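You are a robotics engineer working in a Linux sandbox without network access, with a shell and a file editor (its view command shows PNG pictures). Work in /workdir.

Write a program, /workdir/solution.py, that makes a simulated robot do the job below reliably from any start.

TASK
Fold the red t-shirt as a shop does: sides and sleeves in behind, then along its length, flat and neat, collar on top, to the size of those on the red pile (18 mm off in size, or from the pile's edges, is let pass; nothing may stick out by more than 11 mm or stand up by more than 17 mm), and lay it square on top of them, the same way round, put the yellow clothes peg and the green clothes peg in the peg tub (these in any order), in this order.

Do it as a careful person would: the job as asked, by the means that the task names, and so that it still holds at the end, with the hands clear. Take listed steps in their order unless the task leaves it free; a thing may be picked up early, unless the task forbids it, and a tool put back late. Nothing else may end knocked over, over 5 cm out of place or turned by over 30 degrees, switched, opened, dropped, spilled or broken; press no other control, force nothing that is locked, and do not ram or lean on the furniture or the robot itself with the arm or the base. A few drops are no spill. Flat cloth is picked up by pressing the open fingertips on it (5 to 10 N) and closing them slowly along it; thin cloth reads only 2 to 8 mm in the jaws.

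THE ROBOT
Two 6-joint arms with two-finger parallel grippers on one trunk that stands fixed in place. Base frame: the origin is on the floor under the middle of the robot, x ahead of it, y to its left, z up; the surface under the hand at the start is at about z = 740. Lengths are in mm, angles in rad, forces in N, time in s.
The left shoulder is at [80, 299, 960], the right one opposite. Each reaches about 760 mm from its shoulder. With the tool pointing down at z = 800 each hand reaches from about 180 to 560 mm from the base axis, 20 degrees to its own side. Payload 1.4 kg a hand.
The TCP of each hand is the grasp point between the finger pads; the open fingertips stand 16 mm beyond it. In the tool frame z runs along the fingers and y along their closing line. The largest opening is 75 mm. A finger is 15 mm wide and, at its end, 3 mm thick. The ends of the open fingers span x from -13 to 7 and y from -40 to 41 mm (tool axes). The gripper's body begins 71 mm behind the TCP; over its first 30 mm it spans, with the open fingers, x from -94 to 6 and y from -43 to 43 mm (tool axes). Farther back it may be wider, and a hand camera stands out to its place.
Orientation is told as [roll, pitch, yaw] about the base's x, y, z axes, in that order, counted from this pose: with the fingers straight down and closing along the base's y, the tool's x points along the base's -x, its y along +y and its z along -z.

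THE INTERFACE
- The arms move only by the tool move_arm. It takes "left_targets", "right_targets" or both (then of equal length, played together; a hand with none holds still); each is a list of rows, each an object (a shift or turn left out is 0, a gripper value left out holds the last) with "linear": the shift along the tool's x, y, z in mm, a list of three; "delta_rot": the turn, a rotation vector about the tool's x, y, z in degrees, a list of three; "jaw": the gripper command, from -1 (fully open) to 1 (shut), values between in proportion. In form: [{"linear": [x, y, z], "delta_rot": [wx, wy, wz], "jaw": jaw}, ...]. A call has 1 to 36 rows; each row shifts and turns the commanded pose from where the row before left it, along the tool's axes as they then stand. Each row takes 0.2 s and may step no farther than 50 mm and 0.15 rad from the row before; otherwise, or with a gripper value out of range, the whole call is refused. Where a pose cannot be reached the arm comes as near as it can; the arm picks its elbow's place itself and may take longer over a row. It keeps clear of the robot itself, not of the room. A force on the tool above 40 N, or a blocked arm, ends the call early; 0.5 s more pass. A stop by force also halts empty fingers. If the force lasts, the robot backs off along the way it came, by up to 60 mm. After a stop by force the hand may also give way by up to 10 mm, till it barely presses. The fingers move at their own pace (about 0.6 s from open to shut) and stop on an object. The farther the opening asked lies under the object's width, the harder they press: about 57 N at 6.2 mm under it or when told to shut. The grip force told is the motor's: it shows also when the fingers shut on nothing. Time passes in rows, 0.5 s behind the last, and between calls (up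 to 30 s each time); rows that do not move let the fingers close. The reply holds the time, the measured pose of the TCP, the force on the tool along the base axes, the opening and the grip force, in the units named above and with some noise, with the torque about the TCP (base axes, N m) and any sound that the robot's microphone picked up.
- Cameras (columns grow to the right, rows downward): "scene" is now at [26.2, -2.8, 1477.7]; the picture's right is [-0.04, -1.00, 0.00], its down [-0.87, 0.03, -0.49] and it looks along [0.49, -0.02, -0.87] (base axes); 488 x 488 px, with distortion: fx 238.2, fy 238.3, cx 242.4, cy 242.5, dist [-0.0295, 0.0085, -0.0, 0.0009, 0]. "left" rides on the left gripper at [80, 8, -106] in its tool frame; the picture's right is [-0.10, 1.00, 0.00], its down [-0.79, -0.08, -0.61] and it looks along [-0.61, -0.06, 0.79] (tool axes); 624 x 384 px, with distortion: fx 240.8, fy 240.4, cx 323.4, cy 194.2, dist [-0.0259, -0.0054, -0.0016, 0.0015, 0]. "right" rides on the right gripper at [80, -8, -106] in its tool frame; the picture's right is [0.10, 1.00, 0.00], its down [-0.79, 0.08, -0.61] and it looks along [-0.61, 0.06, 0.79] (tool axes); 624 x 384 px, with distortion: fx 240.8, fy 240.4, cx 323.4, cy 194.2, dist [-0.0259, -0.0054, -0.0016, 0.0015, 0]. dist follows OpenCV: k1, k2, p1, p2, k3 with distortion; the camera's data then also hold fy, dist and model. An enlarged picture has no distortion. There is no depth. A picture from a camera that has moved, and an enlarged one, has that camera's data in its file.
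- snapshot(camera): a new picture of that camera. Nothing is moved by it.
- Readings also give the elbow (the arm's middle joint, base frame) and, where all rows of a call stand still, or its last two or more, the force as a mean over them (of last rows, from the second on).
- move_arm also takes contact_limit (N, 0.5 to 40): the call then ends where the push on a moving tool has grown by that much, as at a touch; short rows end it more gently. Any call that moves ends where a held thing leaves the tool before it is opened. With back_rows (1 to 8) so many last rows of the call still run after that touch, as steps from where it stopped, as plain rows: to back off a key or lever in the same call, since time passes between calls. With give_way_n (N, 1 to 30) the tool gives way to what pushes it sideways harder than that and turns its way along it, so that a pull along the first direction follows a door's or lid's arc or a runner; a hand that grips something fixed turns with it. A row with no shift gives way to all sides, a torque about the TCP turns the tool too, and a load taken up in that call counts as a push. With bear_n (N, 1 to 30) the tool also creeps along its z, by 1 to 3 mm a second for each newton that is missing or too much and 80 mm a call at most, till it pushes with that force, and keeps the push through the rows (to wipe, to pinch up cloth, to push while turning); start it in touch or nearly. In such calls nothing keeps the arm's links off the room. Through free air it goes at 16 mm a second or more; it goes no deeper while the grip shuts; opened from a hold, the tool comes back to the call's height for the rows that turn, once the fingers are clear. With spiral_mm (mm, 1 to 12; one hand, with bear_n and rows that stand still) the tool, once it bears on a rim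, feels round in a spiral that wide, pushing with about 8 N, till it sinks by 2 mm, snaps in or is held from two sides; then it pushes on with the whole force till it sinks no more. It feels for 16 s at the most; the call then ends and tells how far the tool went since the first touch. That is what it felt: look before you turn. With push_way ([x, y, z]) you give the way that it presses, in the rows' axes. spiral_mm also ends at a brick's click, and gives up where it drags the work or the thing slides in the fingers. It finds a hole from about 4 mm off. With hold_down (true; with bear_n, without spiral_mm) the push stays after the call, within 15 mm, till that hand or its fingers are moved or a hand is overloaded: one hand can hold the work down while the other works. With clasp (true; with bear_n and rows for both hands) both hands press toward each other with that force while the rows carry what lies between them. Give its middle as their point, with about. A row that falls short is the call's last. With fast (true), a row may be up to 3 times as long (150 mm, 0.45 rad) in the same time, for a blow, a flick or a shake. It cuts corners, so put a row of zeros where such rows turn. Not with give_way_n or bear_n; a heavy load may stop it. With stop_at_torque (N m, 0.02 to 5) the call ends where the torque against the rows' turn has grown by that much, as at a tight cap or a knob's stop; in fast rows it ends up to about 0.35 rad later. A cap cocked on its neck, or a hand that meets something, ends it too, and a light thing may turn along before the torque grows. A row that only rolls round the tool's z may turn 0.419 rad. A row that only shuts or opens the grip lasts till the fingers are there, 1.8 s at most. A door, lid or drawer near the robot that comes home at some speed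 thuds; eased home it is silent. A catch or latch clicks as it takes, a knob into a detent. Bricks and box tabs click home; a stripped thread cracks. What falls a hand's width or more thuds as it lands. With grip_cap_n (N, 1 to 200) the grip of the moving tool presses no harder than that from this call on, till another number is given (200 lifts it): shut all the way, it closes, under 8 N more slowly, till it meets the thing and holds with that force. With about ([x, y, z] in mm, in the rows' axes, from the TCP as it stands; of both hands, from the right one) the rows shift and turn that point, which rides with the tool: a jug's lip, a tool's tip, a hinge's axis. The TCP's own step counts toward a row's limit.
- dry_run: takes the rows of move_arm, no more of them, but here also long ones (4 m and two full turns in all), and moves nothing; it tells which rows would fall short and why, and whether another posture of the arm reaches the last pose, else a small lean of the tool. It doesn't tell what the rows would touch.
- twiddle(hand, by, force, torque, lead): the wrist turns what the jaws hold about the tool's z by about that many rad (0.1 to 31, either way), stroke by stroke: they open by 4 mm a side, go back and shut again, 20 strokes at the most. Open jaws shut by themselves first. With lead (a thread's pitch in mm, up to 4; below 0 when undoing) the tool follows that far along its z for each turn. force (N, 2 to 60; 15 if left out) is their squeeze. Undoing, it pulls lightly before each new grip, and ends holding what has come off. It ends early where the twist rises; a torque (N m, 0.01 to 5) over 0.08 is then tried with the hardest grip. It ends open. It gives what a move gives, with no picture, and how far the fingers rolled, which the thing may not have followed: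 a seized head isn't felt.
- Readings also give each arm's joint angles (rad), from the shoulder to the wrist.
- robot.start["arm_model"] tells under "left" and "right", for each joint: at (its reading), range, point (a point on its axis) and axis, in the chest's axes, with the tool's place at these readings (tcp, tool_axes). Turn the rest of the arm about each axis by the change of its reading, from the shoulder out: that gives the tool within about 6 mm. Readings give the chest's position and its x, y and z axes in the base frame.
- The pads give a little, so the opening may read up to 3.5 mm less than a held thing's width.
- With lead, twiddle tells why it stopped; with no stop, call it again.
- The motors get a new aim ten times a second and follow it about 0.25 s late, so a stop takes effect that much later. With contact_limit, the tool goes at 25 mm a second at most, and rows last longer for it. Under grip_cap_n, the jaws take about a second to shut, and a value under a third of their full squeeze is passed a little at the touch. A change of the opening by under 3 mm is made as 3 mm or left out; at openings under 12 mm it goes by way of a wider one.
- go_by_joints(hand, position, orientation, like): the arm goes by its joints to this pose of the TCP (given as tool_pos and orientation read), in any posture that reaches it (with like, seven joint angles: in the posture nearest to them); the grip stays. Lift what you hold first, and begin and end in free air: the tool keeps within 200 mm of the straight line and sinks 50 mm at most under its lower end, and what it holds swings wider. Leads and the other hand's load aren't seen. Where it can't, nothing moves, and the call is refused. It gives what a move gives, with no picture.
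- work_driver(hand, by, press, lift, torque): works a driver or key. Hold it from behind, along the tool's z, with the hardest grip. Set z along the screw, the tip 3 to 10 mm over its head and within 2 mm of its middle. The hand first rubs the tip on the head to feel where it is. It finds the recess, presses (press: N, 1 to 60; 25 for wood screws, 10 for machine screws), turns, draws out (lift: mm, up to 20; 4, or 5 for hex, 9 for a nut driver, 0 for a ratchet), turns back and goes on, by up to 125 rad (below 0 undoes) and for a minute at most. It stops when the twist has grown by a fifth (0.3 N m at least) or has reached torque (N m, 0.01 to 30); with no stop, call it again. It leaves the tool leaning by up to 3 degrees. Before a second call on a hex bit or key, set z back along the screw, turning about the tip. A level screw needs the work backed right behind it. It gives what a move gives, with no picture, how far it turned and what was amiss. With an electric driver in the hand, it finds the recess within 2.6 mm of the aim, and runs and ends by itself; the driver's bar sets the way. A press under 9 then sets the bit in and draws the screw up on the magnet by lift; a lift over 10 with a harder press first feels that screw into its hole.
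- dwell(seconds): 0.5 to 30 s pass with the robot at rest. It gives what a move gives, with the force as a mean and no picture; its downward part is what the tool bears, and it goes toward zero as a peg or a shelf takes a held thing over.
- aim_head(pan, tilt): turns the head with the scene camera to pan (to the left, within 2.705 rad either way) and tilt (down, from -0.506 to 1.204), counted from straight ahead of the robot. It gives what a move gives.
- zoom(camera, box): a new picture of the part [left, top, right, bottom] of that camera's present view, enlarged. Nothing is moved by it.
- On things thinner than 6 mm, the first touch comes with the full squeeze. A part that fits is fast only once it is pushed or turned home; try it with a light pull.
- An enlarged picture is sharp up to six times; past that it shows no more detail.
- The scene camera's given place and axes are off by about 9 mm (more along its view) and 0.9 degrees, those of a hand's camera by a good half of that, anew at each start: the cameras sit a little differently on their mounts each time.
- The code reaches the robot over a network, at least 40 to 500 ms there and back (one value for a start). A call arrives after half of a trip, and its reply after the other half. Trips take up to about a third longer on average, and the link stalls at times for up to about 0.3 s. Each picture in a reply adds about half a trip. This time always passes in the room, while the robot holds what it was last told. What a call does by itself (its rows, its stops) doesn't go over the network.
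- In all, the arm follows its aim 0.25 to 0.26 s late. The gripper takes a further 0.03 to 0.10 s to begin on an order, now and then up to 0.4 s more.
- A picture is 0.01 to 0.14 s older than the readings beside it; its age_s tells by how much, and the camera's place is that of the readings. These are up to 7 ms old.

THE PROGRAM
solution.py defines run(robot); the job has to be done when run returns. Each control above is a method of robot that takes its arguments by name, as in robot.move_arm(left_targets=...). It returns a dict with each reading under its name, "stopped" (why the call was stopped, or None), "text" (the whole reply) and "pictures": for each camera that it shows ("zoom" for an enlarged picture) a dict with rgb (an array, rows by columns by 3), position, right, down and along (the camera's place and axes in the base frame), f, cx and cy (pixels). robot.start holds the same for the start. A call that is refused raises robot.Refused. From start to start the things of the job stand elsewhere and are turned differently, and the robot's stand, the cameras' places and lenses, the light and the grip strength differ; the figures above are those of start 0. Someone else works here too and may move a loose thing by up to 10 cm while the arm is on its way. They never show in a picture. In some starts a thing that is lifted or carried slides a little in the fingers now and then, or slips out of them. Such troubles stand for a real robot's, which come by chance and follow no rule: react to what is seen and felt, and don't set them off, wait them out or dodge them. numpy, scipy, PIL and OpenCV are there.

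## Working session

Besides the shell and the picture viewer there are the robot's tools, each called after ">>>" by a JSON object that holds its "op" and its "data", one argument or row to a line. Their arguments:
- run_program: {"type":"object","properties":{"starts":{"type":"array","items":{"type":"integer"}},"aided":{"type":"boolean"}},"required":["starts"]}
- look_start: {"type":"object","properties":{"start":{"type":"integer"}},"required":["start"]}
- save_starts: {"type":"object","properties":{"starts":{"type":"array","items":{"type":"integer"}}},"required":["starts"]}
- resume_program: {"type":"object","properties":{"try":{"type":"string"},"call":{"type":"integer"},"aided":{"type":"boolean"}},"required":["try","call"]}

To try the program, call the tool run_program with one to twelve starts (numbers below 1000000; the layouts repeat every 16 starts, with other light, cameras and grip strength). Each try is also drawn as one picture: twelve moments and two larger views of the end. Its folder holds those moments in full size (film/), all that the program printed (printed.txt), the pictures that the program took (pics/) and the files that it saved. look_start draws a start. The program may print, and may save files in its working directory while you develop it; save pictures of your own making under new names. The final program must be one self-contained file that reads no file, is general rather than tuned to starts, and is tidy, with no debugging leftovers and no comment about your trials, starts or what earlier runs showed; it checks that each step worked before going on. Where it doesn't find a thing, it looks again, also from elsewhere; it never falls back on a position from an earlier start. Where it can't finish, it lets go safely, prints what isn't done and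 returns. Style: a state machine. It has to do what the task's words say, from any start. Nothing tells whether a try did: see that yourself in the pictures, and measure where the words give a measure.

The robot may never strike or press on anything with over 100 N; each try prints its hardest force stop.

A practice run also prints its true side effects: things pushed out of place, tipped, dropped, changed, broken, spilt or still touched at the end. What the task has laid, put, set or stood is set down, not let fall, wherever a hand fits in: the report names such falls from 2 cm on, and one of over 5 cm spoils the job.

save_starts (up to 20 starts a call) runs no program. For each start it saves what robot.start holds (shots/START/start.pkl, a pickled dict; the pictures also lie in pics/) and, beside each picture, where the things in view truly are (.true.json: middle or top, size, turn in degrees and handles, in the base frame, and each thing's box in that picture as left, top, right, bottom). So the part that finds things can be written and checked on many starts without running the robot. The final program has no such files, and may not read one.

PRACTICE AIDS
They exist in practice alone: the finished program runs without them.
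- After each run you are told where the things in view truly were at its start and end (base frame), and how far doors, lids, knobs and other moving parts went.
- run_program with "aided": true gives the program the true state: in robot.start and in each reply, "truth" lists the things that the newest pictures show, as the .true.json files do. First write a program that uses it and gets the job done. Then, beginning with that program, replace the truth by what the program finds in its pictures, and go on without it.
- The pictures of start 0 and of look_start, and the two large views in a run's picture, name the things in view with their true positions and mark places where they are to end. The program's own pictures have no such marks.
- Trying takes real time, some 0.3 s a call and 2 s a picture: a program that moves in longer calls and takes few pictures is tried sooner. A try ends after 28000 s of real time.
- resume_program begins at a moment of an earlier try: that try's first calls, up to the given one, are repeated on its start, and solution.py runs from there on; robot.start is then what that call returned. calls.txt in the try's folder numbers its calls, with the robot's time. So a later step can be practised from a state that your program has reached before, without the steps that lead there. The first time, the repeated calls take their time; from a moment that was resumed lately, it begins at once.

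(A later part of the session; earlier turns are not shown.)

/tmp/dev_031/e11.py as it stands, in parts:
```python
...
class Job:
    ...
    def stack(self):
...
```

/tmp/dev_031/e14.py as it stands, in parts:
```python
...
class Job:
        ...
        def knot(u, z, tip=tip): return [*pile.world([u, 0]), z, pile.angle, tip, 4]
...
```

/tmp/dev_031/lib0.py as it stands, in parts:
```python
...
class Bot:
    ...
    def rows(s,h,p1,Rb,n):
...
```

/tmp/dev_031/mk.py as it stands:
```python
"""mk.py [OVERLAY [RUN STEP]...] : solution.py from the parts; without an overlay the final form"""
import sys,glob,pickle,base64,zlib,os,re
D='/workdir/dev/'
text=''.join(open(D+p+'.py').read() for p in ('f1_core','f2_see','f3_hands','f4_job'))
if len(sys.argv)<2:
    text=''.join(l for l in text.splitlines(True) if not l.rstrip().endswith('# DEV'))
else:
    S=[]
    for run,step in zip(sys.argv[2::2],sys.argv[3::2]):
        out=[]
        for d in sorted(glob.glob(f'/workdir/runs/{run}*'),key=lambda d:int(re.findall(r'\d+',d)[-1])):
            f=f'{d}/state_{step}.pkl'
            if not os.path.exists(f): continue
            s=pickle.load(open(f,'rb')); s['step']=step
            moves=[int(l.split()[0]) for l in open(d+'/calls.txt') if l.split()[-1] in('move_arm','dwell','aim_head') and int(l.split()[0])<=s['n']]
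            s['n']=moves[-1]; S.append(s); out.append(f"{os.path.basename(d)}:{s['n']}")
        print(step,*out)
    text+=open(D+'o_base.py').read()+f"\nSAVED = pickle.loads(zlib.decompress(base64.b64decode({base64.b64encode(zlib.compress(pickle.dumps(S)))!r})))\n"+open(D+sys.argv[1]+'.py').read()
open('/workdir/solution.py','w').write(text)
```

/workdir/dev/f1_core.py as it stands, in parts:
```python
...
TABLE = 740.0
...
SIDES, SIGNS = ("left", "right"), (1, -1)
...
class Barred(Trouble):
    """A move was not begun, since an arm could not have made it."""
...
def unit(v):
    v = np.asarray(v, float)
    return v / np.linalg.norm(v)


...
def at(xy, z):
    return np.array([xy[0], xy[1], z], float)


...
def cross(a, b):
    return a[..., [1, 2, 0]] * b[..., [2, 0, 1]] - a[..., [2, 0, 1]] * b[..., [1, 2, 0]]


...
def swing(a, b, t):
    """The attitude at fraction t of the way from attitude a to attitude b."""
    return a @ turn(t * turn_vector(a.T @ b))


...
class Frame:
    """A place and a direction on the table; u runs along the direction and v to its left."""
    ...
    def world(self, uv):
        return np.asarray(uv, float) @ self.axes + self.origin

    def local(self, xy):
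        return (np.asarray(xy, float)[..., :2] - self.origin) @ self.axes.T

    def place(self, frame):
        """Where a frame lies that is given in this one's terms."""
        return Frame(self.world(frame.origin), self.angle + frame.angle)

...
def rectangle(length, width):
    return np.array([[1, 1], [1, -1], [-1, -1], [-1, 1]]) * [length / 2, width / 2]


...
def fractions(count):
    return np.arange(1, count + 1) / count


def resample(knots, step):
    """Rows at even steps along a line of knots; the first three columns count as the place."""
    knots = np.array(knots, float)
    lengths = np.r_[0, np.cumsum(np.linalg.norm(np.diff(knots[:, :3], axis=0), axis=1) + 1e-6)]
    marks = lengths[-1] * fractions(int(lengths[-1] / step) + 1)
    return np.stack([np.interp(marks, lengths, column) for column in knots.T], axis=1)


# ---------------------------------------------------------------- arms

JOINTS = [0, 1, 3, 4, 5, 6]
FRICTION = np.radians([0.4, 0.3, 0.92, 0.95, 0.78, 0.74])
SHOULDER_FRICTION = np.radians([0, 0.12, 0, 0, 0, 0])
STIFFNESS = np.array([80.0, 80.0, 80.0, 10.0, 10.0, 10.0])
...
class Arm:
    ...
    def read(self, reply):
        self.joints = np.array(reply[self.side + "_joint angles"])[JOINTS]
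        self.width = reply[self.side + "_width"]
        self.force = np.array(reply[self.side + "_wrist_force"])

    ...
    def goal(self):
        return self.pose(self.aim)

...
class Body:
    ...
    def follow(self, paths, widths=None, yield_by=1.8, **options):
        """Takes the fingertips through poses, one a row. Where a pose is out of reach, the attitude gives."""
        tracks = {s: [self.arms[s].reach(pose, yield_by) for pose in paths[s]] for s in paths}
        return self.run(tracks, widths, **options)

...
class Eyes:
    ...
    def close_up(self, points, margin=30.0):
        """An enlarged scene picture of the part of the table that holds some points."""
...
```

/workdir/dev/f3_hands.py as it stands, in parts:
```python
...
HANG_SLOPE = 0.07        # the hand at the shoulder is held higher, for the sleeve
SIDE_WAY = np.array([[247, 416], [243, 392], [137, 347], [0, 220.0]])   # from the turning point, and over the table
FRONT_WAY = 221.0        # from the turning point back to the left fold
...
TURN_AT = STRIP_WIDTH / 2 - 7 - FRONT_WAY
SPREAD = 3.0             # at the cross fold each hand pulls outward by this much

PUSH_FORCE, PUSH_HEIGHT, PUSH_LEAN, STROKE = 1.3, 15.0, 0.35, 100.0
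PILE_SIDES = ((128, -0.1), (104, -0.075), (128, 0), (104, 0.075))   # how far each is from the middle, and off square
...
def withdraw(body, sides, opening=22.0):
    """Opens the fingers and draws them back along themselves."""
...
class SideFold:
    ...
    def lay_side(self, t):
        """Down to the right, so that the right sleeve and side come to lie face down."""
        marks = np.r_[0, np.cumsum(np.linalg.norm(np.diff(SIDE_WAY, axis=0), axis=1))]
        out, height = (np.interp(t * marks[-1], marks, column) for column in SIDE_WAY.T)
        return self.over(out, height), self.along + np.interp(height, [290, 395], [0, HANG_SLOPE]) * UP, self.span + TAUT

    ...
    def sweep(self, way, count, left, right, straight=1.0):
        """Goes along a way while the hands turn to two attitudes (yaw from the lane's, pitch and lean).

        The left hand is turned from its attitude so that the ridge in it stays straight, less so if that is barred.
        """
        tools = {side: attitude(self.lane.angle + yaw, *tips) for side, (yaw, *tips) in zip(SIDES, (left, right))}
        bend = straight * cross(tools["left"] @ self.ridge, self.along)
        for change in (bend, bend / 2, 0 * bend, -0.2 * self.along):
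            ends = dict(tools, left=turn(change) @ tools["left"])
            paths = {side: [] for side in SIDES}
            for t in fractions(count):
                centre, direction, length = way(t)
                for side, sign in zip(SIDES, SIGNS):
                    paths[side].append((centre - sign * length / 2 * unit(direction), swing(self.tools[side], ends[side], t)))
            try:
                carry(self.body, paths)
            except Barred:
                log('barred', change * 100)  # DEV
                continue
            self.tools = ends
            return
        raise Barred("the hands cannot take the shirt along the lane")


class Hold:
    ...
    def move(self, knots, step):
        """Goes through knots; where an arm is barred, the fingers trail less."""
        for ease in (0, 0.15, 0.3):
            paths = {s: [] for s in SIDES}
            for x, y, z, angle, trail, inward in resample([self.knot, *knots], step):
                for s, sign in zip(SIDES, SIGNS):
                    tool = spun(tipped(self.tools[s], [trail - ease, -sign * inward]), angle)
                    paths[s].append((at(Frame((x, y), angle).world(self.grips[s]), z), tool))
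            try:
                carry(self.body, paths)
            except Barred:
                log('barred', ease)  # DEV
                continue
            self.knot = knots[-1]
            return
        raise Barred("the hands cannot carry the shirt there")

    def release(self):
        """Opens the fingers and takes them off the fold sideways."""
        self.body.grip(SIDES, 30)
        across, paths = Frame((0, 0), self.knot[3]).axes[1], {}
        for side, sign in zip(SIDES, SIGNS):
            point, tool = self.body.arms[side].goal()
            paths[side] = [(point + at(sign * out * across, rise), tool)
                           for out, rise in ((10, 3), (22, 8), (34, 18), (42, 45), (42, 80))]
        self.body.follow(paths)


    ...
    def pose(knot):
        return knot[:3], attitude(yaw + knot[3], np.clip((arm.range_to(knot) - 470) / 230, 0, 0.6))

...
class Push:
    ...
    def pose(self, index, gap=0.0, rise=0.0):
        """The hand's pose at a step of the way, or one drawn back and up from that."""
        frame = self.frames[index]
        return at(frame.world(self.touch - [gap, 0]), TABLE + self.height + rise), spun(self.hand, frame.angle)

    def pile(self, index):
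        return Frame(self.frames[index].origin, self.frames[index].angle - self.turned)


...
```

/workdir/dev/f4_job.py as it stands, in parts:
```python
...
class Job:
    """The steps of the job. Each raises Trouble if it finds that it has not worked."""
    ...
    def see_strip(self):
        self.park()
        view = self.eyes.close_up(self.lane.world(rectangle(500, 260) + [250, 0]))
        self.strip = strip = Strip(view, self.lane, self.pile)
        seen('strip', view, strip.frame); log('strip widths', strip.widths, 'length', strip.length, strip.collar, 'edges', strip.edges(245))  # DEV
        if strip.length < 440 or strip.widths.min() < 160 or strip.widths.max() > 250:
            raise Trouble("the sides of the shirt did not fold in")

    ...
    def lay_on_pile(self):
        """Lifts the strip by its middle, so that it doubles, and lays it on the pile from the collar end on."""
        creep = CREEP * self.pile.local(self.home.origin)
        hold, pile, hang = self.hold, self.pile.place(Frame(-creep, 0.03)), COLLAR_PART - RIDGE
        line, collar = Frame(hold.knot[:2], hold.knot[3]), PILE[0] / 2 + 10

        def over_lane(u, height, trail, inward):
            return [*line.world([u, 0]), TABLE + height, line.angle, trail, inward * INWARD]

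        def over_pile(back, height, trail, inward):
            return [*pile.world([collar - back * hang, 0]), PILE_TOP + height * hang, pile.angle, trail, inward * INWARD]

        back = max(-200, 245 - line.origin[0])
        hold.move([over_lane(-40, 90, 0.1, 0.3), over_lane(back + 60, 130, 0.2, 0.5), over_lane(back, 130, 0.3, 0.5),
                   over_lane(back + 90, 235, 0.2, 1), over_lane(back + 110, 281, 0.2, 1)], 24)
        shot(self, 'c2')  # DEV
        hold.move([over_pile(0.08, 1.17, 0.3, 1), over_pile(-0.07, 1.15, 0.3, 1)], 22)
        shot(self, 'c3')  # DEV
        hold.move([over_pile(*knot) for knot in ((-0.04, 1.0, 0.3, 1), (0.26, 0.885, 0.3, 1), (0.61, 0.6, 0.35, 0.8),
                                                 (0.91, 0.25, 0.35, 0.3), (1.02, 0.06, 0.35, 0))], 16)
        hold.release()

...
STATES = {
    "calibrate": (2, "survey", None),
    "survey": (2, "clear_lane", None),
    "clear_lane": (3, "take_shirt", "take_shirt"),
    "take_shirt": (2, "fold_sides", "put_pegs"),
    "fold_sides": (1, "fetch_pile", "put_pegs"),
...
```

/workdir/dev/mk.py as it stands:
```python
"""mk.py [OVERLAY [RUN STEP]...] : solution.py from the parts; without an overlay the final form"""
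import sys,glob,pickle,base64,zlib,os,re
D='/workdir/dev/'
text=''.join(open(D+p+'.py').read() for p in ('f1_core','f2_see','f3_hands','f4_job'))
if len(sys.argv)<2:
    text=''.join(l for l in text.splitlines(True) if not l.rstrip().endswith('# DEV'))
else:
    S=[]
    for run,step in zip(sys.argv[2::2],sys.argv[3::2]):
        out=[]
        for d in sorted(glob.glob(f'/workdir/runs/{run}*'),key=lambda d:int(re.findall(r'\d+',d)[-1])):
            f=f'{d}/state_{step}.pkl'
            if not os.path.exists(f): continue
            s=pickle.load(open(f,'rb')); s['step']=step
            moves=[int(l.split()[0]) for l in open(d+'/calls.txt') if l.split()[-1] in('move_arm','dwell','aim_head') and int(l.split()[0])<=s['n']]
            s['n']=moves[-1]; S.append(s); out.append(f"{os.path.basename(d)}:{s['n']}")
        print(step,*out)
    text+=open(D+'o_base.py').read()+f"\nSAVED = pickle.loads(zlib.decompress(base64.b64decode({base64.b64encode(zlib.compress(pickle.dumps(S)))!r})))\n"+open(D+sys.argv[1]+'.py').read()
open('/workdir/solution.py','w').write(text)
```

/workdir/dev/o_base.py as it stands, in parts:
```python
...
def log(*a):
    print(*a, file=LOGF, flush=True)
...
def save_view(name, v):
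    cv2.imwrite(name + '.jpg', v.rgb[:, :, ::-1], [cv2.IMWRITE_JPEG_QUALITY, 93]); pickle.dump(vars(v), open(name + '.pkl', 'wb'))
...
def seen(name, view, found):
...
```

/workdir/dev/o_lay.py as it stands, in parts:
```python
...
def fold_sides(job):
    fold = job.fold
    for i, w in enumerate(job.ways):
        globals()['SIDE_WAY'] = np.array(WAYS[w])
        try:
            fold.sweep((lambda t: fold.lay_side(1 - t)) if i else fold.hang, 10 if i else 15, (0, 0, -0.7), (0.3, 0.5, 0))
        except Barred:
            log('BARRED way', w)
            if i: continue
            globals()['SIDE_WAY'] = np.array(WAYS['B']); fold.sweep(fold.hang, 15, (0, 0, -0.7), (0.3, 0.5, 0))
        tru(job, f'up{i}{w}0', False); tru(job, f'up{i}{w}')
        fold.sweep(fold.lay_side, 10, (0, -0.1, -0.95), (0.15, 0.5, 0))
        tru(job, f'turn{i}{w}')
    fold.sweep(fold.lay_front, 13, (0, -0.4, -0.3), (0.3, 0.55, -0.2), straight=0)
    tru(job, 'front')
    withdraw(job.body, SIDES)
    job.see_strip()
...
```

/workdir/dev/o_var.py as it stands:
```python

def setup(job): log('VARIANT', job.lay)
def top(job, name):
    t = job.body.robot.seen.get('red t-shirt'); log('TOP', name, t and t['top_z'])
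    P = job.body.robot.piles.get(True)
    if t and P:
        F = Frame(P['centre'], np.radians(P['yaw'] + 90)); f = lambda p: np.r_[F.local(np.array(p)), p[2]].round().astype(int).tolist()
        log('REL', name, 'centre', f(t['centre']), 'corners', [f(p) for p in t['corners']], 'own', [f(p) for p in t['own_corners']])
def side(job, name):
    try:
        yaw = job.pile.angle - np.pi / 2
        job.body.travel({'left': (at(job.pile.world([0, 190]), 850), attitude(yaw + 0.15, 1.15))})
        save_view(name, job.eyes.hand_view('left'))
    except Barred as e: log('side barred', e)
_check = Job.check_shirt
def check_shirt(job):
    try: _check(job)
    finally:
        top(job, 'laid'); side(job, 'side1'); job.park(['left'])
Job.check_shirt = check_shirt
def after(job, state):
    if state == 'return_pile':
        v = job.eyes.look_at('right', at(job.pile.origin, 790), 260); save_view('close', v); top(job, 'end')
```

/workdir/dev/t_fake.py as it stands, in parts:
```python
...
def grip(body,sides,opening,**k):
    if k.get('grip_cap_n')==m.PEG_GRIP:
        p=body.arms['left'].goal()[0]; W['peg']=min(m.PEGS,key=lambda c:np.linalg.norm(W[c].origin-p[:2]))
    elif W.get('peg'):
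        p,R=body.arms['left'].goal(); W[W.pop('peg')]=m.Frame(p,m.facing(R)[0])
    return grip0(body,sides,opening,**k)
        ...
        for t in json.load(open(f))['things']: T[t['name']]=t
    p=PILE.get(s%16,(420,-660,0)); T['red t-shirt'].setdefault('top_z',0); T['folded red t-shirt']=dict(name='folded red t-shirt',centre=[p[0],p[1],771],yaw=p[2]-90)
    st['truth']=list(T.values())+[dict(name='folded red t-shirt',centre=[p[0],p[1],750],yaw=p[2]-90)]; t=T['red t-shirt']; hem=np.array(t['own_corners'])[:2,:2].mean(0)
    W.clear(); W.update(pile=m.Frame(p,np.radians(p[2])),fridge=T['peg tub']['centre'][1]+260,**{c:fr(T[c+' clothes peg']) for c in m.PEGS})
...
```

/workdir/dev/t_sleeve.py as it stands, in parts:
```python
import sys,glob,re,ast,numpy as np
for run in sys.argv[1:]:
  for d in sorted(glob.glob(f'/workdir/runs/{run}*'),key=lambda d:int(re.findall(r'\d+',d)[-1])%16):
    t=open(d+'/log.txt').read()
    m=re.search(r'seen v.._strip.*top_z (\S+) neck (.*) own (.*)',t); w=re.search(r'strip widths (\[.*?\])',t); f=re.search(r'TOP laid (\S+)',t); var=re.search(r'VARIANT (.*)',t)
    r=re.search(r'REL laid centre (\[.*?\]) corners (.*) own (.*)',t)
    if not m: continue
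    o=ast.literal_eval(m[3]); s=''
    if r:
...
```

```bash
cd /workdir; mkdir -p dev/old/v040; cp dev/f?_*.py dev/old/v040/
python3 - <<'E'
import re
p='/workdir/dev/f1_core.py'; s=open(p).read()
s=s.replace('''    return np.stack([np.interp(marks, lengths, column) for column in knots.T], axis=1)
''','''    return np.stack([np.interp(marks, lengths, column) for column in knots.T], axis=1)


def steadied(start, rows, span):
    """Rows averaged over a span. Cloth that swings to and fro once in that span then follows them without swinging."""
    padded = np.array([start] * (span - 1) + list(rows) + [rows[-1]] * (span - 1), float)
    return [padded[i:i + span].mean(axis=0) for i in range(len(rows) + span - 1)]
''')
open(p,'w').write(s)
p='/workdir/dev/f3_hands.py'; s=open(p).read()
s=s.replace('''        bend = straight * cross(tools["left"] @ self.ridge, self.along)
''','''        bend = straight * cross(tools["left"] @ self.ridge, self.along)
        shares = np.r_[0, fractions(count)]
        lines = [[*centre, *(length / 2 * unit(direction)), t] for t, (centre, direction, length) in zip(shares, map(way, shares))]
''')
s=s.replace('''            for t in fractions(count):
                centre, direction, length = way(t)
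                for side, sign in zip(SIDES, SIGNS):
                    paths[side].append((centre - sign * length / 2 * unit(direction), swing(self.tools[side], ends[side], t)))
''','''            for line in steadied(lines[0], lines[1:], SHIRT_SWING):
                for side, sign in zip(SIDES, SIGNS):
                    paths[side].append((line[:3] - sign * line[3:6], swing(self.tools[side], ends[side], line[6])))
''')
s=s.replace('''in resample([self.knot, *knots], step):''','''in steadied(self.knot, resample([self.knot, *knots], step), STRIP_SWING):''')
s=s.replace('''SPREAD = 3.0 ''','''SHIRT_SWING, STRIP_SWING = 5, 4   # the rows that one swing takes, of the hanging shirt and of the doubled strip
SPREAD = 3.0 ''')
s=s.replace('''        """Opens the fingers and takes them off the fold sideways."""
        self.body.grip(SIDES, 30)
        across, paths = Frame((0, 0), self.knot[3]).axes[1], {}
        for side, sign in zip(SIDES, SIGNS):
            point, tool = self.body.arms[side].goal()
            paths[side] = [(point + at(sign * out * across, rise), tool)
                           for out, rise in ((10, 3), (22, 8), (34, 18), (42, 45), (42, 80))]
        self.body.follow(paths)
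''','''        """Opens the fingers, strokes the ridge over with them and takes them off the fold sideways."""
        way = np.array([[0, 0, 0], [0.15, 0, 0], [0.35, 0, 1], [0.6, 0, 3], [0.85, 4, 6], [1, 12, 9], [1, 24, 13],
                        [1, 34, 22], [1, 42, 45], [1, 42, 80]])
        frame, goals = Frame((0, 0), self.knot[3]), {side: arm.goal() for side, arm in self.body.arms.items()}
        for stroke in (COMB, COMB / 2, 0):
            paths = {s: [(goals[s][0] + at(frame.world([-share * stroke, sign * out]), rise), goals[s][1])
                         for share, out, rise in way] for s, sign in zip(SIDES, SIGNS)}
            try:
                self.body.follow(paths, dict.fromkeys(SIDES, [30] * len(way)))
            except Barred:
                log('barred comb', stroke)  # DEV
                continue
            return
        raise Barred("the hands cannot leave the fold")
''')
s=s.replace('''PUSH_FORCE, PUSH_HEIGHT''','''COMB = 30.0              # the opening fingers stroke the ridge over by this much

PUSH_FORCE, PUSH_HEIGHT''',1).replace('''by this much

COMB''','''by this much
COMB''')
open(p,'w').write(s)
E
cat > dev/o_lay2.py <<'E'

ORDER = [4, 5, 6, 12, 13, 0, 3, 2, 8, 15, 1, 11, 9, 7, 10, 14]
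WAYS = dict(a=([[237, 416], [222, 395], [202, 382], [122, 327], [0, 220.0]], 10),
            A=([[237, 416], [222, 395], [202, 382], [122, 327], [0, 220.0]], 20),
            S=([[240, 416], [0, 220.0]], 18),
            W=([[265, 416], [150, 340], [0, 220.0]], 20),
            B=([[247, 416], [243, 392], [137, 347], [0, 220.0]], 20))
def setup(job):
    k = ORDER.index(job.lay) if job.lay in ORDER else 0
    job.ways = ['aWBS', 'WBSA', 'BaWA', 'aBAS'][k % 4]
    globals().update(COMB=30.0 * (k % 2))
    log('VARIANT', job.lay, job.ways, 'comb', COMB)
def tru(job, name, pic=True):
    v = job.eyes.close_up(job.lane.world(rectangle(520, 420) + [270, 20]), 20)
    if pic: save_view(name, v)
    t = job.body.robot.seen.get('red t-shirt')
    if t:
        f = lambda p: np.r_[job.lane.local(job.shirt0.world(job.true0.local(np.array(p)))), p[2] - TABLE].round().astype(int).tolist()
        log('TRU', name, 'own', [f(p) for p in t['own_corners']], 'neck', f(t['neck']), 'top', t['top_z'] - TABLE, 'hands', *[np.r_[job.lane.local(a.pose()[0]), a.pose()[0][2] - TABLE].round().astype(int).tolist() for a in job.body.arms.values()])
def fold_sides(job):
    fold = job.fold
    for i, w in enumerate(job.ways):
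        globals()['SIDE_WAY'] = np.array(WAYS[w][0])
        try:
            fold.sweep((lambda t: fold.lay_side(1 - t)) if i else fold.hang, 10 if i else 15, (0, 0, -0.7), (0.3, 0.5, 0))
        except Barred:
            log('BARRED way', w)
            if i: continue
            globals()['SIDE_WAY'] = np.array(WAYS['A'][0]); fold.sweep(fold.hang, 15, (0, 0, -0.7), (0.3, 0.5, 0))
        fold.sweep(fold.lay_side, WAYS[w][1], (0, -0.1, -0.95), (0.15, 0.5, 0))
        tru(job, f'turn{i}{w}')
    fold.sweep(fold.lay_front, 13, (0, -0.4, -0.3), (0.3, 0.55, -0.2), straight=0)
    withdraw(job.body, SIDES)
    job.see_strip()
Job.fold_sides = fold_sides
STATES['check_shirt'] = (1, None, None)
E
sed -n '/^def top/,/^Job.check_shirt/p' dev/o_var.py >> dev/o_lay2.py
cat dev/t_fake.py; cd dev; python3 mk.py o_plain; python3 t_fake.py 5 6 9 2>&1 | tail -20
```

```text
import sys; sys.path.insert(0,'/workdir/dev')
from fake import *
from layouts import PILE
import clear, clear2
PILE.update({3:(403,-647,1),10:(340,-651,16),11:(483,-656,7),13:(397,-600,-10),1:(358,-585,5),7:(347,-588,-12),9:(362,-474,13),14:(362,-510,6),8:(361,-420,2)})
RAD=np.array([45,45,47,43,22,14,13,15.]); BP=np.array([55.6,17,17,1,1,13.6,184,876,70,62,0,470])
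os.makedirs('/tmp/f',exist_ok=True); os.chdir('/tmp/f'); open('log.txt','w')
m=load(); del sys.modules['sol']
HB = np.array([[-44, 0, -150, 43], [-44, 0, -120, 24], [0, 0, -110, 14], [40, 0, -108, 14], [80, 0, -106, 16],[-16, 0, -45, 15], [-5, 0, 0, 15]] + [[x, y, -85, 15] for x in (-75, -44, -13) for y in (-42, 0, 42)])
def bulk(self, q):
    tcp, tool, points, _ = self.chain(q)
    links = np.vstack([np.linspace(points[j], points[j + 1], count) for j, count in ((1, 9), (2, 9), (3, 3))])
    return np.vstack([np.c_[links, np.full(len(links), 46)], np.c_[tcp + HB[:, :3] @ tool.T, HB[:, 3]]])
m.Arm.bulk=bulk
class F(Fake):
    def move_arm(s,**k):
        n=max(len(k.get(h+'_targets',[])) for h in s.A); G=[]
        for i in range(n):
            r=Fake.move_arm(s,**{a:v[i:i+1] for a,v in k.items() if a.endswith('targets')}); s.r['time_s']-=0.5
            q={h:np.array(r[h+'_joint angles'])[m.JOINTS] for h in s.A}
            G.append(min([clear.gap(s.A,q['left'],q['right'],RAD,True)]+[(lambda g:(g[0]+8,h+' '+g[1],g[2]))(clear2.bodygap(s.A[h],q[h],BP,True)) for h in s.A])+(i,))
            B=s.A['left'].bulk(q['left']); fr=(B[:,1]+B[:,3]-W['fridge'])[B[:,0]+B[:,3]>270].max(initial=-99)
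            if fr>-20: G.append((-fr,'fridge','',i))
        s.r['time_s']+=0.5
        for h in s.A:
            if s.r[h+'_width']<=3: s.r[h+'_width']=18 if W.get('peg') else 6.5
        g=min(G); fr=sys._getframe(1); names=[]
        while fr:
            if fr.f_code.co_filename.endswith('solution.py') and fr.f_code.co_name not in ('g','send','run','follow'): names.append(f'{fr.f_code.co_name}:{fr.f_lineno}')
            fr=fr.f_back
        if g[0]<LIM: print('   gap',round(g[0]),*g[1:],n,*names)
        return dict(s.r)
LIM=float(os.environ.get('LIM',9)); W={}
fr=lambda t:m.Frame(t['centre'],np.radians(t['yaw']))
slide0,grip0=m.slide,m.Body.grip
def slide(body,a,b,*k): slide0(body,a,b,*k); W['pile']=b
def grip(body,sides,opening,**k):
    if k.get('grip_cap_n')==m.PEG_GRIP:
        p=body.arms['left'].goal()[0]; W['peg']=min(m.PEGS,key=lambda c:np.linalg.norm(W[c].origin-p[:2]))
    elif W.get('peg'):
        p,R=body.arms['left'].goal(); W[W.pop('peg')]=m.Frame(p,m.facing(R)[0])
    return grip0(body,sides,opening,**k)
shove0=m.shove
def shove(body,a,b,*k):
    W["pile"]=shove0(body,a,b,*k); return W['pile']
m.shove=shove
m.slide,m.Body.grip=slide,grip; m.save_view=lambda *a:0
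for s in map(int,sys.argv[1:]):
    st=pickle.load(open(f'/workdir/shots/{s}/start.pkl','rb'))
    T={}
    for f in glob.glob(f'/workdir/shots/{s}/pics/*.true.json'):
        for t in json.load(open(f))['things']: T[t['name']]=t
    p=PILE.get(s%16,(420,-660,0)); T['red t-shirt'].setdefault('top_z',0); T['folded red t-shirt']=dict(name='folded red t-shirt',centre=[p[0],p[1],771],yaw=p[2]-90)
    st['truth']=list(T.values())+[dict(name='folded red t-shirt',centre=[p[0],p[1],750],yaw=p[2]-90)]; t=T['red t-shirt']; hem=np.array(t['own_corners'])[:2,:2].mean(0)
    W.clear(); W.update(pile=m.Frame(p,np.radians(p[2])),fridge=T['peg tub']['centre'][1]+260,**{c:fr(T[c+' clothes peg']) for c in m.PEGS})
    m.find_flat_shirt=lambda v: m.Frame(hem,m.bearing(np.array(t['neck'][:2])-hem))
    m.Eyes.fit_arms=lambda self,shots,shirt:(shirt,0); m.Eyes.fit_scene=lambda *a:0; m.Eyes.fit_mount=lambda *a:0
    m.survey_poses=lambda *a:[]
    m.fit_pattern=lambda v,o,g,*a:(g,1)
    m.find_pile=lambda *a:W['pile']; m.find_tub=lambda v:fr(T['peg tub']); m.find_peg=lambda v,c:W[c]
    m.find_load=lambda *a:m.Outline([m.rectangle(85,85)+[-35,0]]); m.find_loaded_pile=lambda *a:W["pile"]
    def outline(view,z,pile=None):
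        job=m.JOB[0]
        if z>760: return m.rim(W['pile'],m.PILE)
        P=m.Outline([m.SHIRT]).points; P[:,1]=np.clip(P[:,1],-105,105)
        return job.lane.world(P+[0,3])
    m.cloth_outline=outline
    try: print(s); m.run(F(m,st))
    except Exception as e:
        import traceback; print(s,traceback.format_exc()[-500:])
5
t 240.29999999999606 undone []
6
   gap -2 left cam plate 5 8 take_peg:1618 move_peg:1629 put_pegs:1674
   gap 2 left cam plate 0 1 grip:441 take_peg:1620 move_peg:1629 put_pegs:1674
t 209.39999999999745 undone []
9
t 178.7999999999989 undone []
```

```bash
cd /workdir; python3 - <<'E'
p='/workdir/dev/f4_job.py'; s=open(p).read()
a='''        hold.move([over_lane(-40, 90, 0.1, 0.3), over_lane(back + 60, 130, 0.2, 0.5), over_lane(back, 130, 0.3, 0.5),
                   over_lane(back + 90, 235, 0.2, 1), over_lane(back + 110, 281, 0.2, 1)], 24)
'''
b='''        hold.move([over_lane(-40, 90, 0.1, 0.3), over_lane(back + 60, 130, 0.2, 0.5), over_lane(back, 130, 0.3, 0.5)], 24)
        hold.move([over_lane(back + 90, 235, 0.2, 1), over_lane(back + 110, 281, 0.2, 1)], 24)
'''
assert a in s; s=s.replace(a,b)
s=s.replace("(0.91, 0.25, 0.35, 0.3), (1.02, 0.06, 0.35, 0))], 16)","(0.91, 0.25, 0.35, 0.3), (1.04, 0.05, 0.35, 0))], 16)")
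s=s.replace("self.pile.place(Frame(-creep, 0.03))","self.pile.place(Frame(-creep - [0, 3], 0.03))")
s=s.replace("PILE[0] / 2 + 10","PILE[0] / 2 + 14")
open(p,'w').write(s)
E
cd dev; python3 mk.py o_lay2; python3 t_fake.py 5 2>&1 | tail
```

```text
5
t 172.99999999999898 undone ['yellow', 'green', 'pile']
```

>>> {"op": "run_program", "data": {
  "starts": [144,145,146,147,148,149,150,151,152,153,154,158],
  "aided": true
}}

```text
start 144: the program ran to its end; ended at 290 s after 204 calls; force stops 0; side effects: ts pile was pushed out of place; picture: runs/041_start144/film.png
truly, at the start (base frame, mm): red t-shirt middle [457.0, -104.0, 742.0], its own corners (two of the hem, then the upper outer ends) [[197.0, 78.0, 742.0], [197.0, -286.0, 743.0], [584.0, -378.0, 742.0], [584.0, 170.0, 742.0]], the middle of its top edge [681.0, -104.0, 742.0], 100% lying open; yellow clothes peg middle [304.0, 363.0, 748.0], turned 162.0 degrees; tub top [435.0, 290.0, 744.0], turned -90.0 degrees; green clothes peg middle [339.0, 225.0, 748.0], turned -67.0 degrees; peg tub middle [435.0, 290.0, 760.0], turned -90.0 degrees
truly, at the end (base frame, mm): red t-shirt middle [341.0, -309.0, 795.0], its own corners (two of the hem, then the upper outer ends) [[435.0, -270.0, 786.0], [443.0, -346.0, 788.0], [393.0, -279.0, 801.0], [393.0, -345.0, 810.0]], the middle of its top edge [464.0, -289.0, 785.0], 28% lying open; yellow clothes peg middle [304.0, 363.0, 748.0], turned 162.0 degrees; tub top [435.0, 290.0, 744.0], turned -90.0 degrees; green clothes peg middle [339.0, 225.0, 748.0], turned -67.0 degrees; peg tub middle [435.0, 290.0, 760.0], turned -90.0 degrees; folded red t-shirt middle [355.0, -311.0, 771.0], turned -86.0 degrees; folded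 red t-shirt middle [357.0, -320.0, 750.0], turned -88.0 degrees
t 290.0 undone ['yellow', 'pile', 'green']

start 145: the program ran to its end; ended at 288 s after 194 calls; force stops 0; side effects: ts pile was pushed out of place; picture: runs/041_start145/film.png
truly, at the start (base frame, mm): red t-shirt middle [448.0, -185.0, 742.0], its own corners (two of the hem, then the upper outer ends) [[186.0, -6.0, 742.0], [191.0, -371.0, 743.0], [578.0, -458.0, 742.0], [571.0, 91.0, 742.0]], the middle of its top edge [672.0, -182.0, 742.0], 100% lying open; yellow clothes peg middle [345.0, 145.0, 748.0], turned -109.0 degrees; tub top [435.0, 190.0, 744.0], turned -90.0 degrees; green clothes peg middle [238.0, 128.0, 748.0], turned 124.0 degrees; peg tub middle [435.0, 190.0, 760.0], turned -90.0 degrees
truly, at the end (base frame, mm): red t-shirt middle [347.0, -334.0, 794.0], its own corners (two of the hem, then the upper outer ends) [[462.0, -277.0, 787.0], [447.0, -373.0, 792.0], [394.0, -303.0, 795.0], [385.0, -371.0, 796.0]], the middle of its top edge [466.0, -324.0, 783.0], 29% lying open; yellow clothes peg middle [345.0, 145.0, 748.0], turned -109.0 degrees; tub top [435.0, 190.0, 744.0], turned -90.0 degrees; green clothes peg middle [238.0, 128.0, 748.0], turned 124.0 degrees; peg tub middle [435.0, 190.0, 760.0], turned -90.0 degrees; folded red t-shirt middle [361.0, -351.0, 750.0], turned -88.0 degrees; folded red t-shirt middle [359.0, -332.0, 771.0], turned -86.0 degrees
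t 288.1 undone ['pile', 'yellow', 'green']

start 146: the program ran to its end; ended at 299 s after 225 calls; force stops 0; side effects: ts pile was pushed out of place; picture: runs/041_start146/film.png
truly, at the start (base frame, mm): red t-shirt middle [507.0, -250.0, 742.0], its own corners (two of the hem, then the upper outer ends) [[242.0, -75.0, 742.0], [253.0, -439.0, 743.0], [641.0, -521.0, 742.0], [626.0, 28.0, 742.0]], the middle of its top edge [731.0, -244.0, 742.0], 100% lying open; yellow clothes peg middle [382.0, 193.0, 748.0], turned 110.0 degrees; tub top [485.0, 140.0, 744.0], turned -90.0 degrees; green clothes peg middle [364.0, -13.0, 748.0], turned -179.0 degrees; peg tub middle [485.0, 140.0, 760.0], turned -90.0 degrees
truly, at the end (base frame, mm): red t-shirt middle [347.0, -302.0, 795.0], its own corners (two of the hem, then the upper outer ends) [[447.0, -250.0, 793.0], [451.0, -345.0, 787.0], [396.0, -278.0, 789.0], [408.0, -326.0, 805.0]], the middle of its top edge [461.0, -289.0, 787.0], 28% lying open; yellow clothes peg middle [382.0, 193.0, 748.0], turned 110.0 degrees; tub top [485.0, 140.0, 744.0], turned -90.0 degrees; green clothes peg middle [358.0, 79.0, 748.0], turned -177.0 degrees; peg tub middle [485.0, 140.0, 760.0], turned -90.0 degrees; folded red t-shirt middle [363.0, -316.0, 750.0], turned -87.0 degrees; folded red t-shirt middle [367.0, -307.0, 771.0], turned -84.0 degrees
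t 298.6 undone ['pile', 'yellow', 'green']

start 147: the program ran to its end; ended at 286 s after 214 calls; force stops 0; side effects: ts pile was pushed out of place; picture: runs/041_start147/film.png
truly, at the start (base frame, mm): red t-shirt middle [494.0, -245.0, 742.0], its own corners (two of the hem, then the upper outer ends) [[234.0, -63.0, 742.0], [234.0, -427.0, 743.0], [621.0, -520.0, 743.0], [621.0, 29.0, 743.0]], the middle of its top edge [718.0, -245.0, 742.0], 100% lying open; yellow clothes peg middle [335.0, 137.0, 748.0], turned -81.0 degrees; tub top [485.0, 140.0, 744.0], turned -90.0 degrees; green clothes peg middle [342.0, 43.0, 748.0], turned -178.0 degrees; peg tub middle [485.0, 140.0, 760.0], turned -90.0 degrees
truly, at the end (base frame, mm): red t-shirt middle [329.0, -321.0, 795.0], its own corners (two of the hem, then the upper outer ends) [[398.0, -305.0, 786.0], [417.0, -342.0, 788.0], [364.0, -297.0, 808.0], [394.0, -334.0, 809.0]], the middle of its top edge [453.0, -306.0, 787.0], 29% lying open; yellow clothes peg middle [335.0, 137.0, 748.0], turned -81.0 degrees; tub top [485.0, 140.0, 744.0], turned -90.0 degrees; green clothes peg middle [334.0, 228.0, 748.0], turned -179.0 degrees; peg tub middle [485.0, 140.0, 760.0], turned -90.0 degrees; folded red t-shirt middle [340.0, -323.0, 771.0], turned -86.0 degrees; folded red t-shirt middle [341.0, -329.0, 750.0], turned -89.0 degrees
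t 285.4 undone ['pile', 'yellow', 'green']

start 148: the program ran to its end; ended at 238 s after 191 calls; force stops 0; side effects: ts pile was pushed out of place; picture: runs/041_start148/film.png
truly, at the start (base frame, mm): red t-shirt middle [494.0, -295.0, 742.0], its own corners (two of the hem, then the upper outer ends) [[234.0, -113.0, 742.0], [234.0, -477.0, 743.0], [621.0, -569.0, 743.0], [621.0, -21.0, 743.0]], the middle of its top edge [718.0, -295.0, 742.0], 100% lying open; yellow clothes peg middle [322.0, 144.0, 748.0], turned -77.0 degrees; tub top [485.0, 90.0, 744.0], turned -90.0 degrees; green clothes peg middle [310.0, 54.0, 748.0], turned -146.0 degrees; peg tub middle [485.0, 90.0, 760.0], turned -90.0 degrees
truly, at the end (base frame, mm): red t-shirt middle [345.0, -359.0, 797.0], its own corners (two of the hem, then the upper outer ends) [[421.0, -326.0, 792.0], [432.0, -400.0, 789.0], [402.0, -326.0, 795.0], [409.0, -380.0, 812.0]], the middle of its top edge [461.0, -352.0, 786.0], 28% lying open; yellow clothes peg middle [322.0, 144.0, 748.0], turned -77.0 degrees; tub top [485.0, 90.0, 744.0], turned -90.0 degrees; green clothes peg middle [310.0, 54.0, 748.0], turned -146.0 degrees; folded red t-shirt middle [355.0, -381.0, 750.0], turned -89.0 degrees; folded red t-shirt middle [355.0, -358.0, 771.0], turned -87.0 degrees; peg tub middle [485.0, 90.0, 760.0], turned -90.0 degrees
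t 237.8 undone ['pile', 'yellow', 'green']

start 149: the program ran to its end; ended at 299 s after 214 calls; force stops 0; side effects: ts pile was pushed out of place; picture: runs/041_start149/film.png
truly, at the start (base frame, mm): red t-shirt middle [524.0, -289.0, 742.0], its own corners (two of the hem, then the upper outer ends) [[270.0, -99.0, 742.0], [259.0, -464.0, 743.0], [642.0, -567.0, 743.0], [659.0, -19.0, 742.0]], the middle of its top edge [748.0, -296.0, 742.0], 100% lying open; yellow clothes peg middle [337.0, 168.0, 748.0], turned -113.0 degrees; tub top [535.0, 90.0, 744.0], turned -90.0 degrees; green clothes peg middle [391.0, 12.0, 748.0], turned 108.0 degrees; peg tub middle [535.0, 90.0, 760.0], turned -90.0 degrees
truly, at the end (base frame, mm): red t-shirt middle [320.0, -351.0, 794.0], its own corners (two of the hem, then the upper outer ends) [[433.0, -300.0, 789.0], [437.0, -404.0, 790.0], [364.0, -308.0, 793.0], [373.0, -367.0, 804.0]], the middle of its top edge [437.0, -349.0, 783.0], 28% lying open; yellow clothes peg middle [337.0, 168.0, 748.0], turned -113.0 degrees; tub top [535.0, 90.0, 744.0], turned -90.0 degrees; green clothes peg middle [393.0, 49.0, 748.0], turned -179.0 degrees; folded red t-shirt middle [338.0, -354.0, 771.0], turned -87.0 degrees; folded red t-shirt middle [343.0, -375.0, 750.0], turned -91.0 degrees; peg tub middle [535.0, 90.0, 760.0], turned -90.0 degrees
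t 299.3 undone ['green', 'pile', 'yellow']

start 150: the program ran to its end; ended at 259 s after 191 calls; force stops 0; side effects: ts pile was pushed out of place; picture: runs/041_start150/film.png
truly, at the start (base frame, mm): red t-shirt middle [444.0, -245.0, 742.0], its own corners (two of the hem, then the upper outer ends) [[184.0, -63.0, 742.0], [184.0, -427.0, 743.0], [571.0, -520.0, 743.0], [571.0, 29.0, 743.0]], the middle of its top edge [668.0, -245.0, 742.0], 100% lying open; yellow clothes peg middle [217.0, 217.0, 748.0], turned -1.0 degrees; tub top [435.0, 140.0, 744.0], turned -90.0 degrees; green clothes peg middle [281.0, 74.0, 748.0], turned 4.0 degrees; peg tub middle [435.0, 140.0, 760.0], turned -90.0 degrees
truly, at the end (base frame, mm): red t-shirt middle [339.0, -317.0, 794.0], its own corners (two of the hem, then the upper outer ends) [[419.0, -273.0, 785.0], [440.0, -350.0, 788.0], [371.0, -291.0, 787.0], [385.0, -345.0, 794.0]], the middle of its top edge [460.0, -311.0, 783.0], 29% lying open; yellow clothes peg middle [217.0, 217.0, 748.0], turned -1.0 degrees; tub top [435.0, 140.0, 744.0], turned -90.0 degrees; green clothes peg middle [281.0, 74.0, 748.0], turned 4.0 degrees; peg tub middle [435.0, 140.0, 760.0], turned -90.0 degrees; folded red t-shirt middle [355.0, -322.0, 771.0], turned -87.0 degrees; folded red t-shirt middle [355.0, -332.0, 750.0], turned -90.0 degrees
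t 259.4 undone ['green', 'yellow', 'pile']

start 151: the program ran to its end; ended at 304 s after 209 calls; force stops 0; side effects: ts pile was pushed out of place; picture: runs/041_start151/film.png
truly, at the start (base frame, mm): red t-shirt middle [459.0, -194.0, 742.0], its own corners (two of the hem, then the upper outer ends) [[196.0, -17.0, 742.0], [203.0, -382.0, 743.0], [591.0, -465.0, 743.0], [580.0, 83.0, 742.0]], the middle of its top edge [683.0, -189.0, 742.0], 100% lying open; yellow clothes peg middle [282.0, 242.0, 748.0], turned 173.0 degrees; tub top [435.0, 190.0, 744.0], turned -90.0 degrees; green clothes peg middle [350.0, 44.0, 748.0], turned -141.0 degrees; peg tub middle [435.0, 190.0, 760.0], turned -90.0 degrees
truly, at the end (base frame, mm): red t-shirt middle [324.0, -319.0, 794.0], its own corners (two of the hem, then the upper outer ends) [[429.0, -278.0, 788.0], [408.0, -347.0, 793.0], [391.0, -296.0, 791.0], [373.0, -356.0, 810.0]], the middle of its top edge [442.0, -311.0, 783.0], 30% lying open; yellow clothes peg middle [282.0, 242.0, 748.0], turned 173.0 degrees; tub top [435.0, 190.0, 744.0], turned -90.0 degrees; green clothes peg middle [306.0, 85.0, 748.0], turned -179.0 degrees; peg tub middle [435.0, 190.0, 760.0], turned -90.0 degrees; folded red t-shirt middle [334.0, -322.0, 771.0], turned -87.0 degrees; folded red t-shirt middle [336.0, -334.0, 750.0], turned -89.0 degrees
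t 303.6 undone ['green', 'pile', 'yellow']

start 152: the program ran to its end; ended at 249 s after 204 calls; force stops 0; side effects: ts pile was pushed out of place; picture: runs/041_start152/film.png
truly, at the start (base frame, mm): red t-shirt middle [494.0, -95.0, 742.0], its own corners (two of the hem, then the upper outer ends) [[234.0, 87.0, 742.0], [234.0, -277.0, 743.0], [621.0, -370.0, 743.0], [621.0, 179.0, 743.0]], the middle of its top edge [718.0, -95.0, 742.0], 100% lying open; yellow clothes peg middle [362.0, 314.0, 748.0], turned 3.0 degrees; tub top [485.0, 290.0, 744.0], turned -90.0 degrees; green clothes peg middle [265.0, 125.0, 748.0], turned 168.0 degrees; peg tub middle [485.0, 290.0, 760.0], turned -90.0 degrees; folded red t-shirt middle [361.0, -420.0, 771.0], turned -88.0 degrees; folded red t-shirt middle [359.0, -427.0, 750.0], turned -91.0 degrees
truly, at the end (base frame, mm): red t-shirt middle [353.0, -323.0, 794.0], its own corners (two of the hem, then the upper outer ends) [[446.0, -277.0, 785.0], [460.0, -360.0, 787.0], [391.0, -279.0, 792.0], [407.0, -346.0, 804.0]], the middle of its top edge [474.0, -311.0, 783.0], 29% lying open; yellow clothes peg middle [362.0, 314.0, 748.0], turned 3.0 degrees; green clothes peg middle [265.0, 125.0, 748.0], turned 168.0 degrees; peg tub middle [485.0, 290.0, 760.0], turned -90.0 degrees; folded red t-shirt middle [360.0, -340.0, 750.0], turned -87.0 degrees; folded red t-shirt middle [357.0, -323.0, 771.0], turned -84.0 degrees
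t 249.4 undone ['yellow', 'pile', 'green']

start 153: the program ran to its end; ended at 292 s after 204 calls; force stops 0; side effects: ts pile was pushed out of place; picture: runs/041_start153/film.png
truly, at the start (base frame, mm): red t-shirt middle [454.0, -89.0, 742.0], its own corners (two of the hem, then the upper outer ends) [[186.0, 82.0, 742.0], [203.0, -283.0, 743.0], [593.0, -357.0, 742.0], [568.0, 191.0, 742.0]], the middle of its top edge [678.0, -79.0, 742.0], 100% lying open; yellow clothes peg middle [219.0, 344.0, 748.0], turned -113.0 degrees; tub top [435.0, 290.0, 744.0], turned -90.0 degrees; green clothes peg middle [264.0, 244.0, 748.0], turned 26.0 degrees; peg tub middle [435.0, 290.0, 760.0], turned -90.0 degrees
truly, at the end (base frame, mm): red t-shirt middle [341.0, -330.0, 794.0], its own corners (two of the hem, then the upper outer ends) [[419.0, -290.0, 786.0], [439.0, -341.0, 789.0], [382.0, -282.0, 803.0], [385.0, -365.0, 797.0]], the middle of its top edge [465.0, -326.0, 783.0], 28% lying open; yellow clothes peg middle [219.0, 344.0, 748.0], turned -113.0 degrees; green clothes peg middle [264.0, 244.0, 748.0], turned 26.0 degrees; peg tub middle [435.0, 290.0, 760.0], turned -90.0 degrees; folded red t-shirt middle [352.0, -326.0, 771.0], turned -85.0 degrees; folded red t-shirt middle [354.0, -332.0, 750.0], turned -88.0 degrees
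t 291.8 undone ['yellow', 'green', 'pile']

start 154: the program ran to its end; ended at 314 s after 191 calls; force stops 0; side effects: ts pile was pushed out of place; picture: runs/041_start154/film.png
truly, at the start (base frame, mm): red t-shirt middle [444.0, -245.0, 742.0], its own corners (two of the hem, then the upper outer ends) [[184.0, -63.0, 742.0], [184.0, -427.0, 743.0], [571.0, -520.0, 743.0], [571.0, 29.0, 743.0]], the middle of its top edge [668.0, -245.0, 742.0], 100% lying open; yellow clothes peg middle [241.0, 176.0, 748.0], turned 33.0 degrees; tub top [435.0, 140.0, 744.0], turned -90.0 degrees; green clothes peg middle [301.0, 75.0, 748.0], turned -15.0 degrees; peg tub middle [435.0, 140.0, 760.0], turned -90.0 degrees
truly, at the end (base frame, mm): red t-shirt middle [324.0, -327.0, 794.0], its own corners (two of the hem, then the upper outer ends) [[413.0, -312.0, 790.0], [423.0, -356.0, 793.0], [374.0, -284.0, 795.0], [382.0, -371.0, 805.0]], the middle of its top edge [437.0, -321.0, 783.0], 27% lying open; yellow clothes peg middle [241.0, 176.0, 748.0], turned 33.0 degrees; tub top [435.0, 140.0, 744.0], turned -90.0 degrees; green clothes peg middle [301.0, 75.0, 748.0], turned -15.0 degrees; peg tub middle [435.0, 140.0, 760.0], turned -90.0 degrees; folded red t-shirt middle [334.0, -333.0, 771.0], turned -86.0 degrees; folded red t-shirt middle [335.0, -339.0, 750.0], turned -89.0 degrees
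t 313.9 undone ['pile', 'green', 'yellow']

start 158: the program ran to its end; ended at 288 s after 206 calls; force stops 0; side effects: ts pile was pushed out of place; picture: runs/041_start158/film.png
truly, at the start (base frame, mm): red t-shirt middle [452.0, -103.0, 742.0], its own corners (two of the hem, then the upper outer ends) [[196.0, 84.0, 742.0], [189.0, -281.0, 743.0], [573.0, -380.0, 743.0], [584.0, 169.0, 742.0]], the middle of its top edge [676.0, -108.0, 742.0], 100% lying open; yellow clothes peg middle [323.0, 427.0, 748.0], turned -7.0 degrees; tub top [435.0, 290.0, 744.0], turned -90.0 degrees; green clothes peg middle [373.0, 141.0, 748.0], turned -29.0 degrees; peg tub middle [435.0, 290.0, 760.0], turned -90.0 degrees
truly, at the end (base frame, mm): red t-shirt middle [330.0, -318.0, 794.0], its own corners (two of the hem, then the upper outer ends) [[440.0, -275.0, 790.0], [439.0, -362.0, 790.0], [372.0, -265.0, 791.0], [358.0, -351.0, 801.0]], the middle of its top edge [447.0, -295.0, 784.0], 28% lying open; yellow clothes peg middle [323.0, 427.0, 748.0], turned -7.0 degrees; green clothes peg middle [373.0, 141.0, 748.0], turned -29.0 degrees; peg tub middle [435.0, 290.0, 760.0], turned -90.0 degrees; folded red t-shirt middle [351.0, -322.0, 771.0], turned -86.0 degrees; folded red t-shirt middle [351.0, -328.0, 750.0], turned -89.0 degrees
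t 288.2 undone ['green', 'yellow', 'pile']
```

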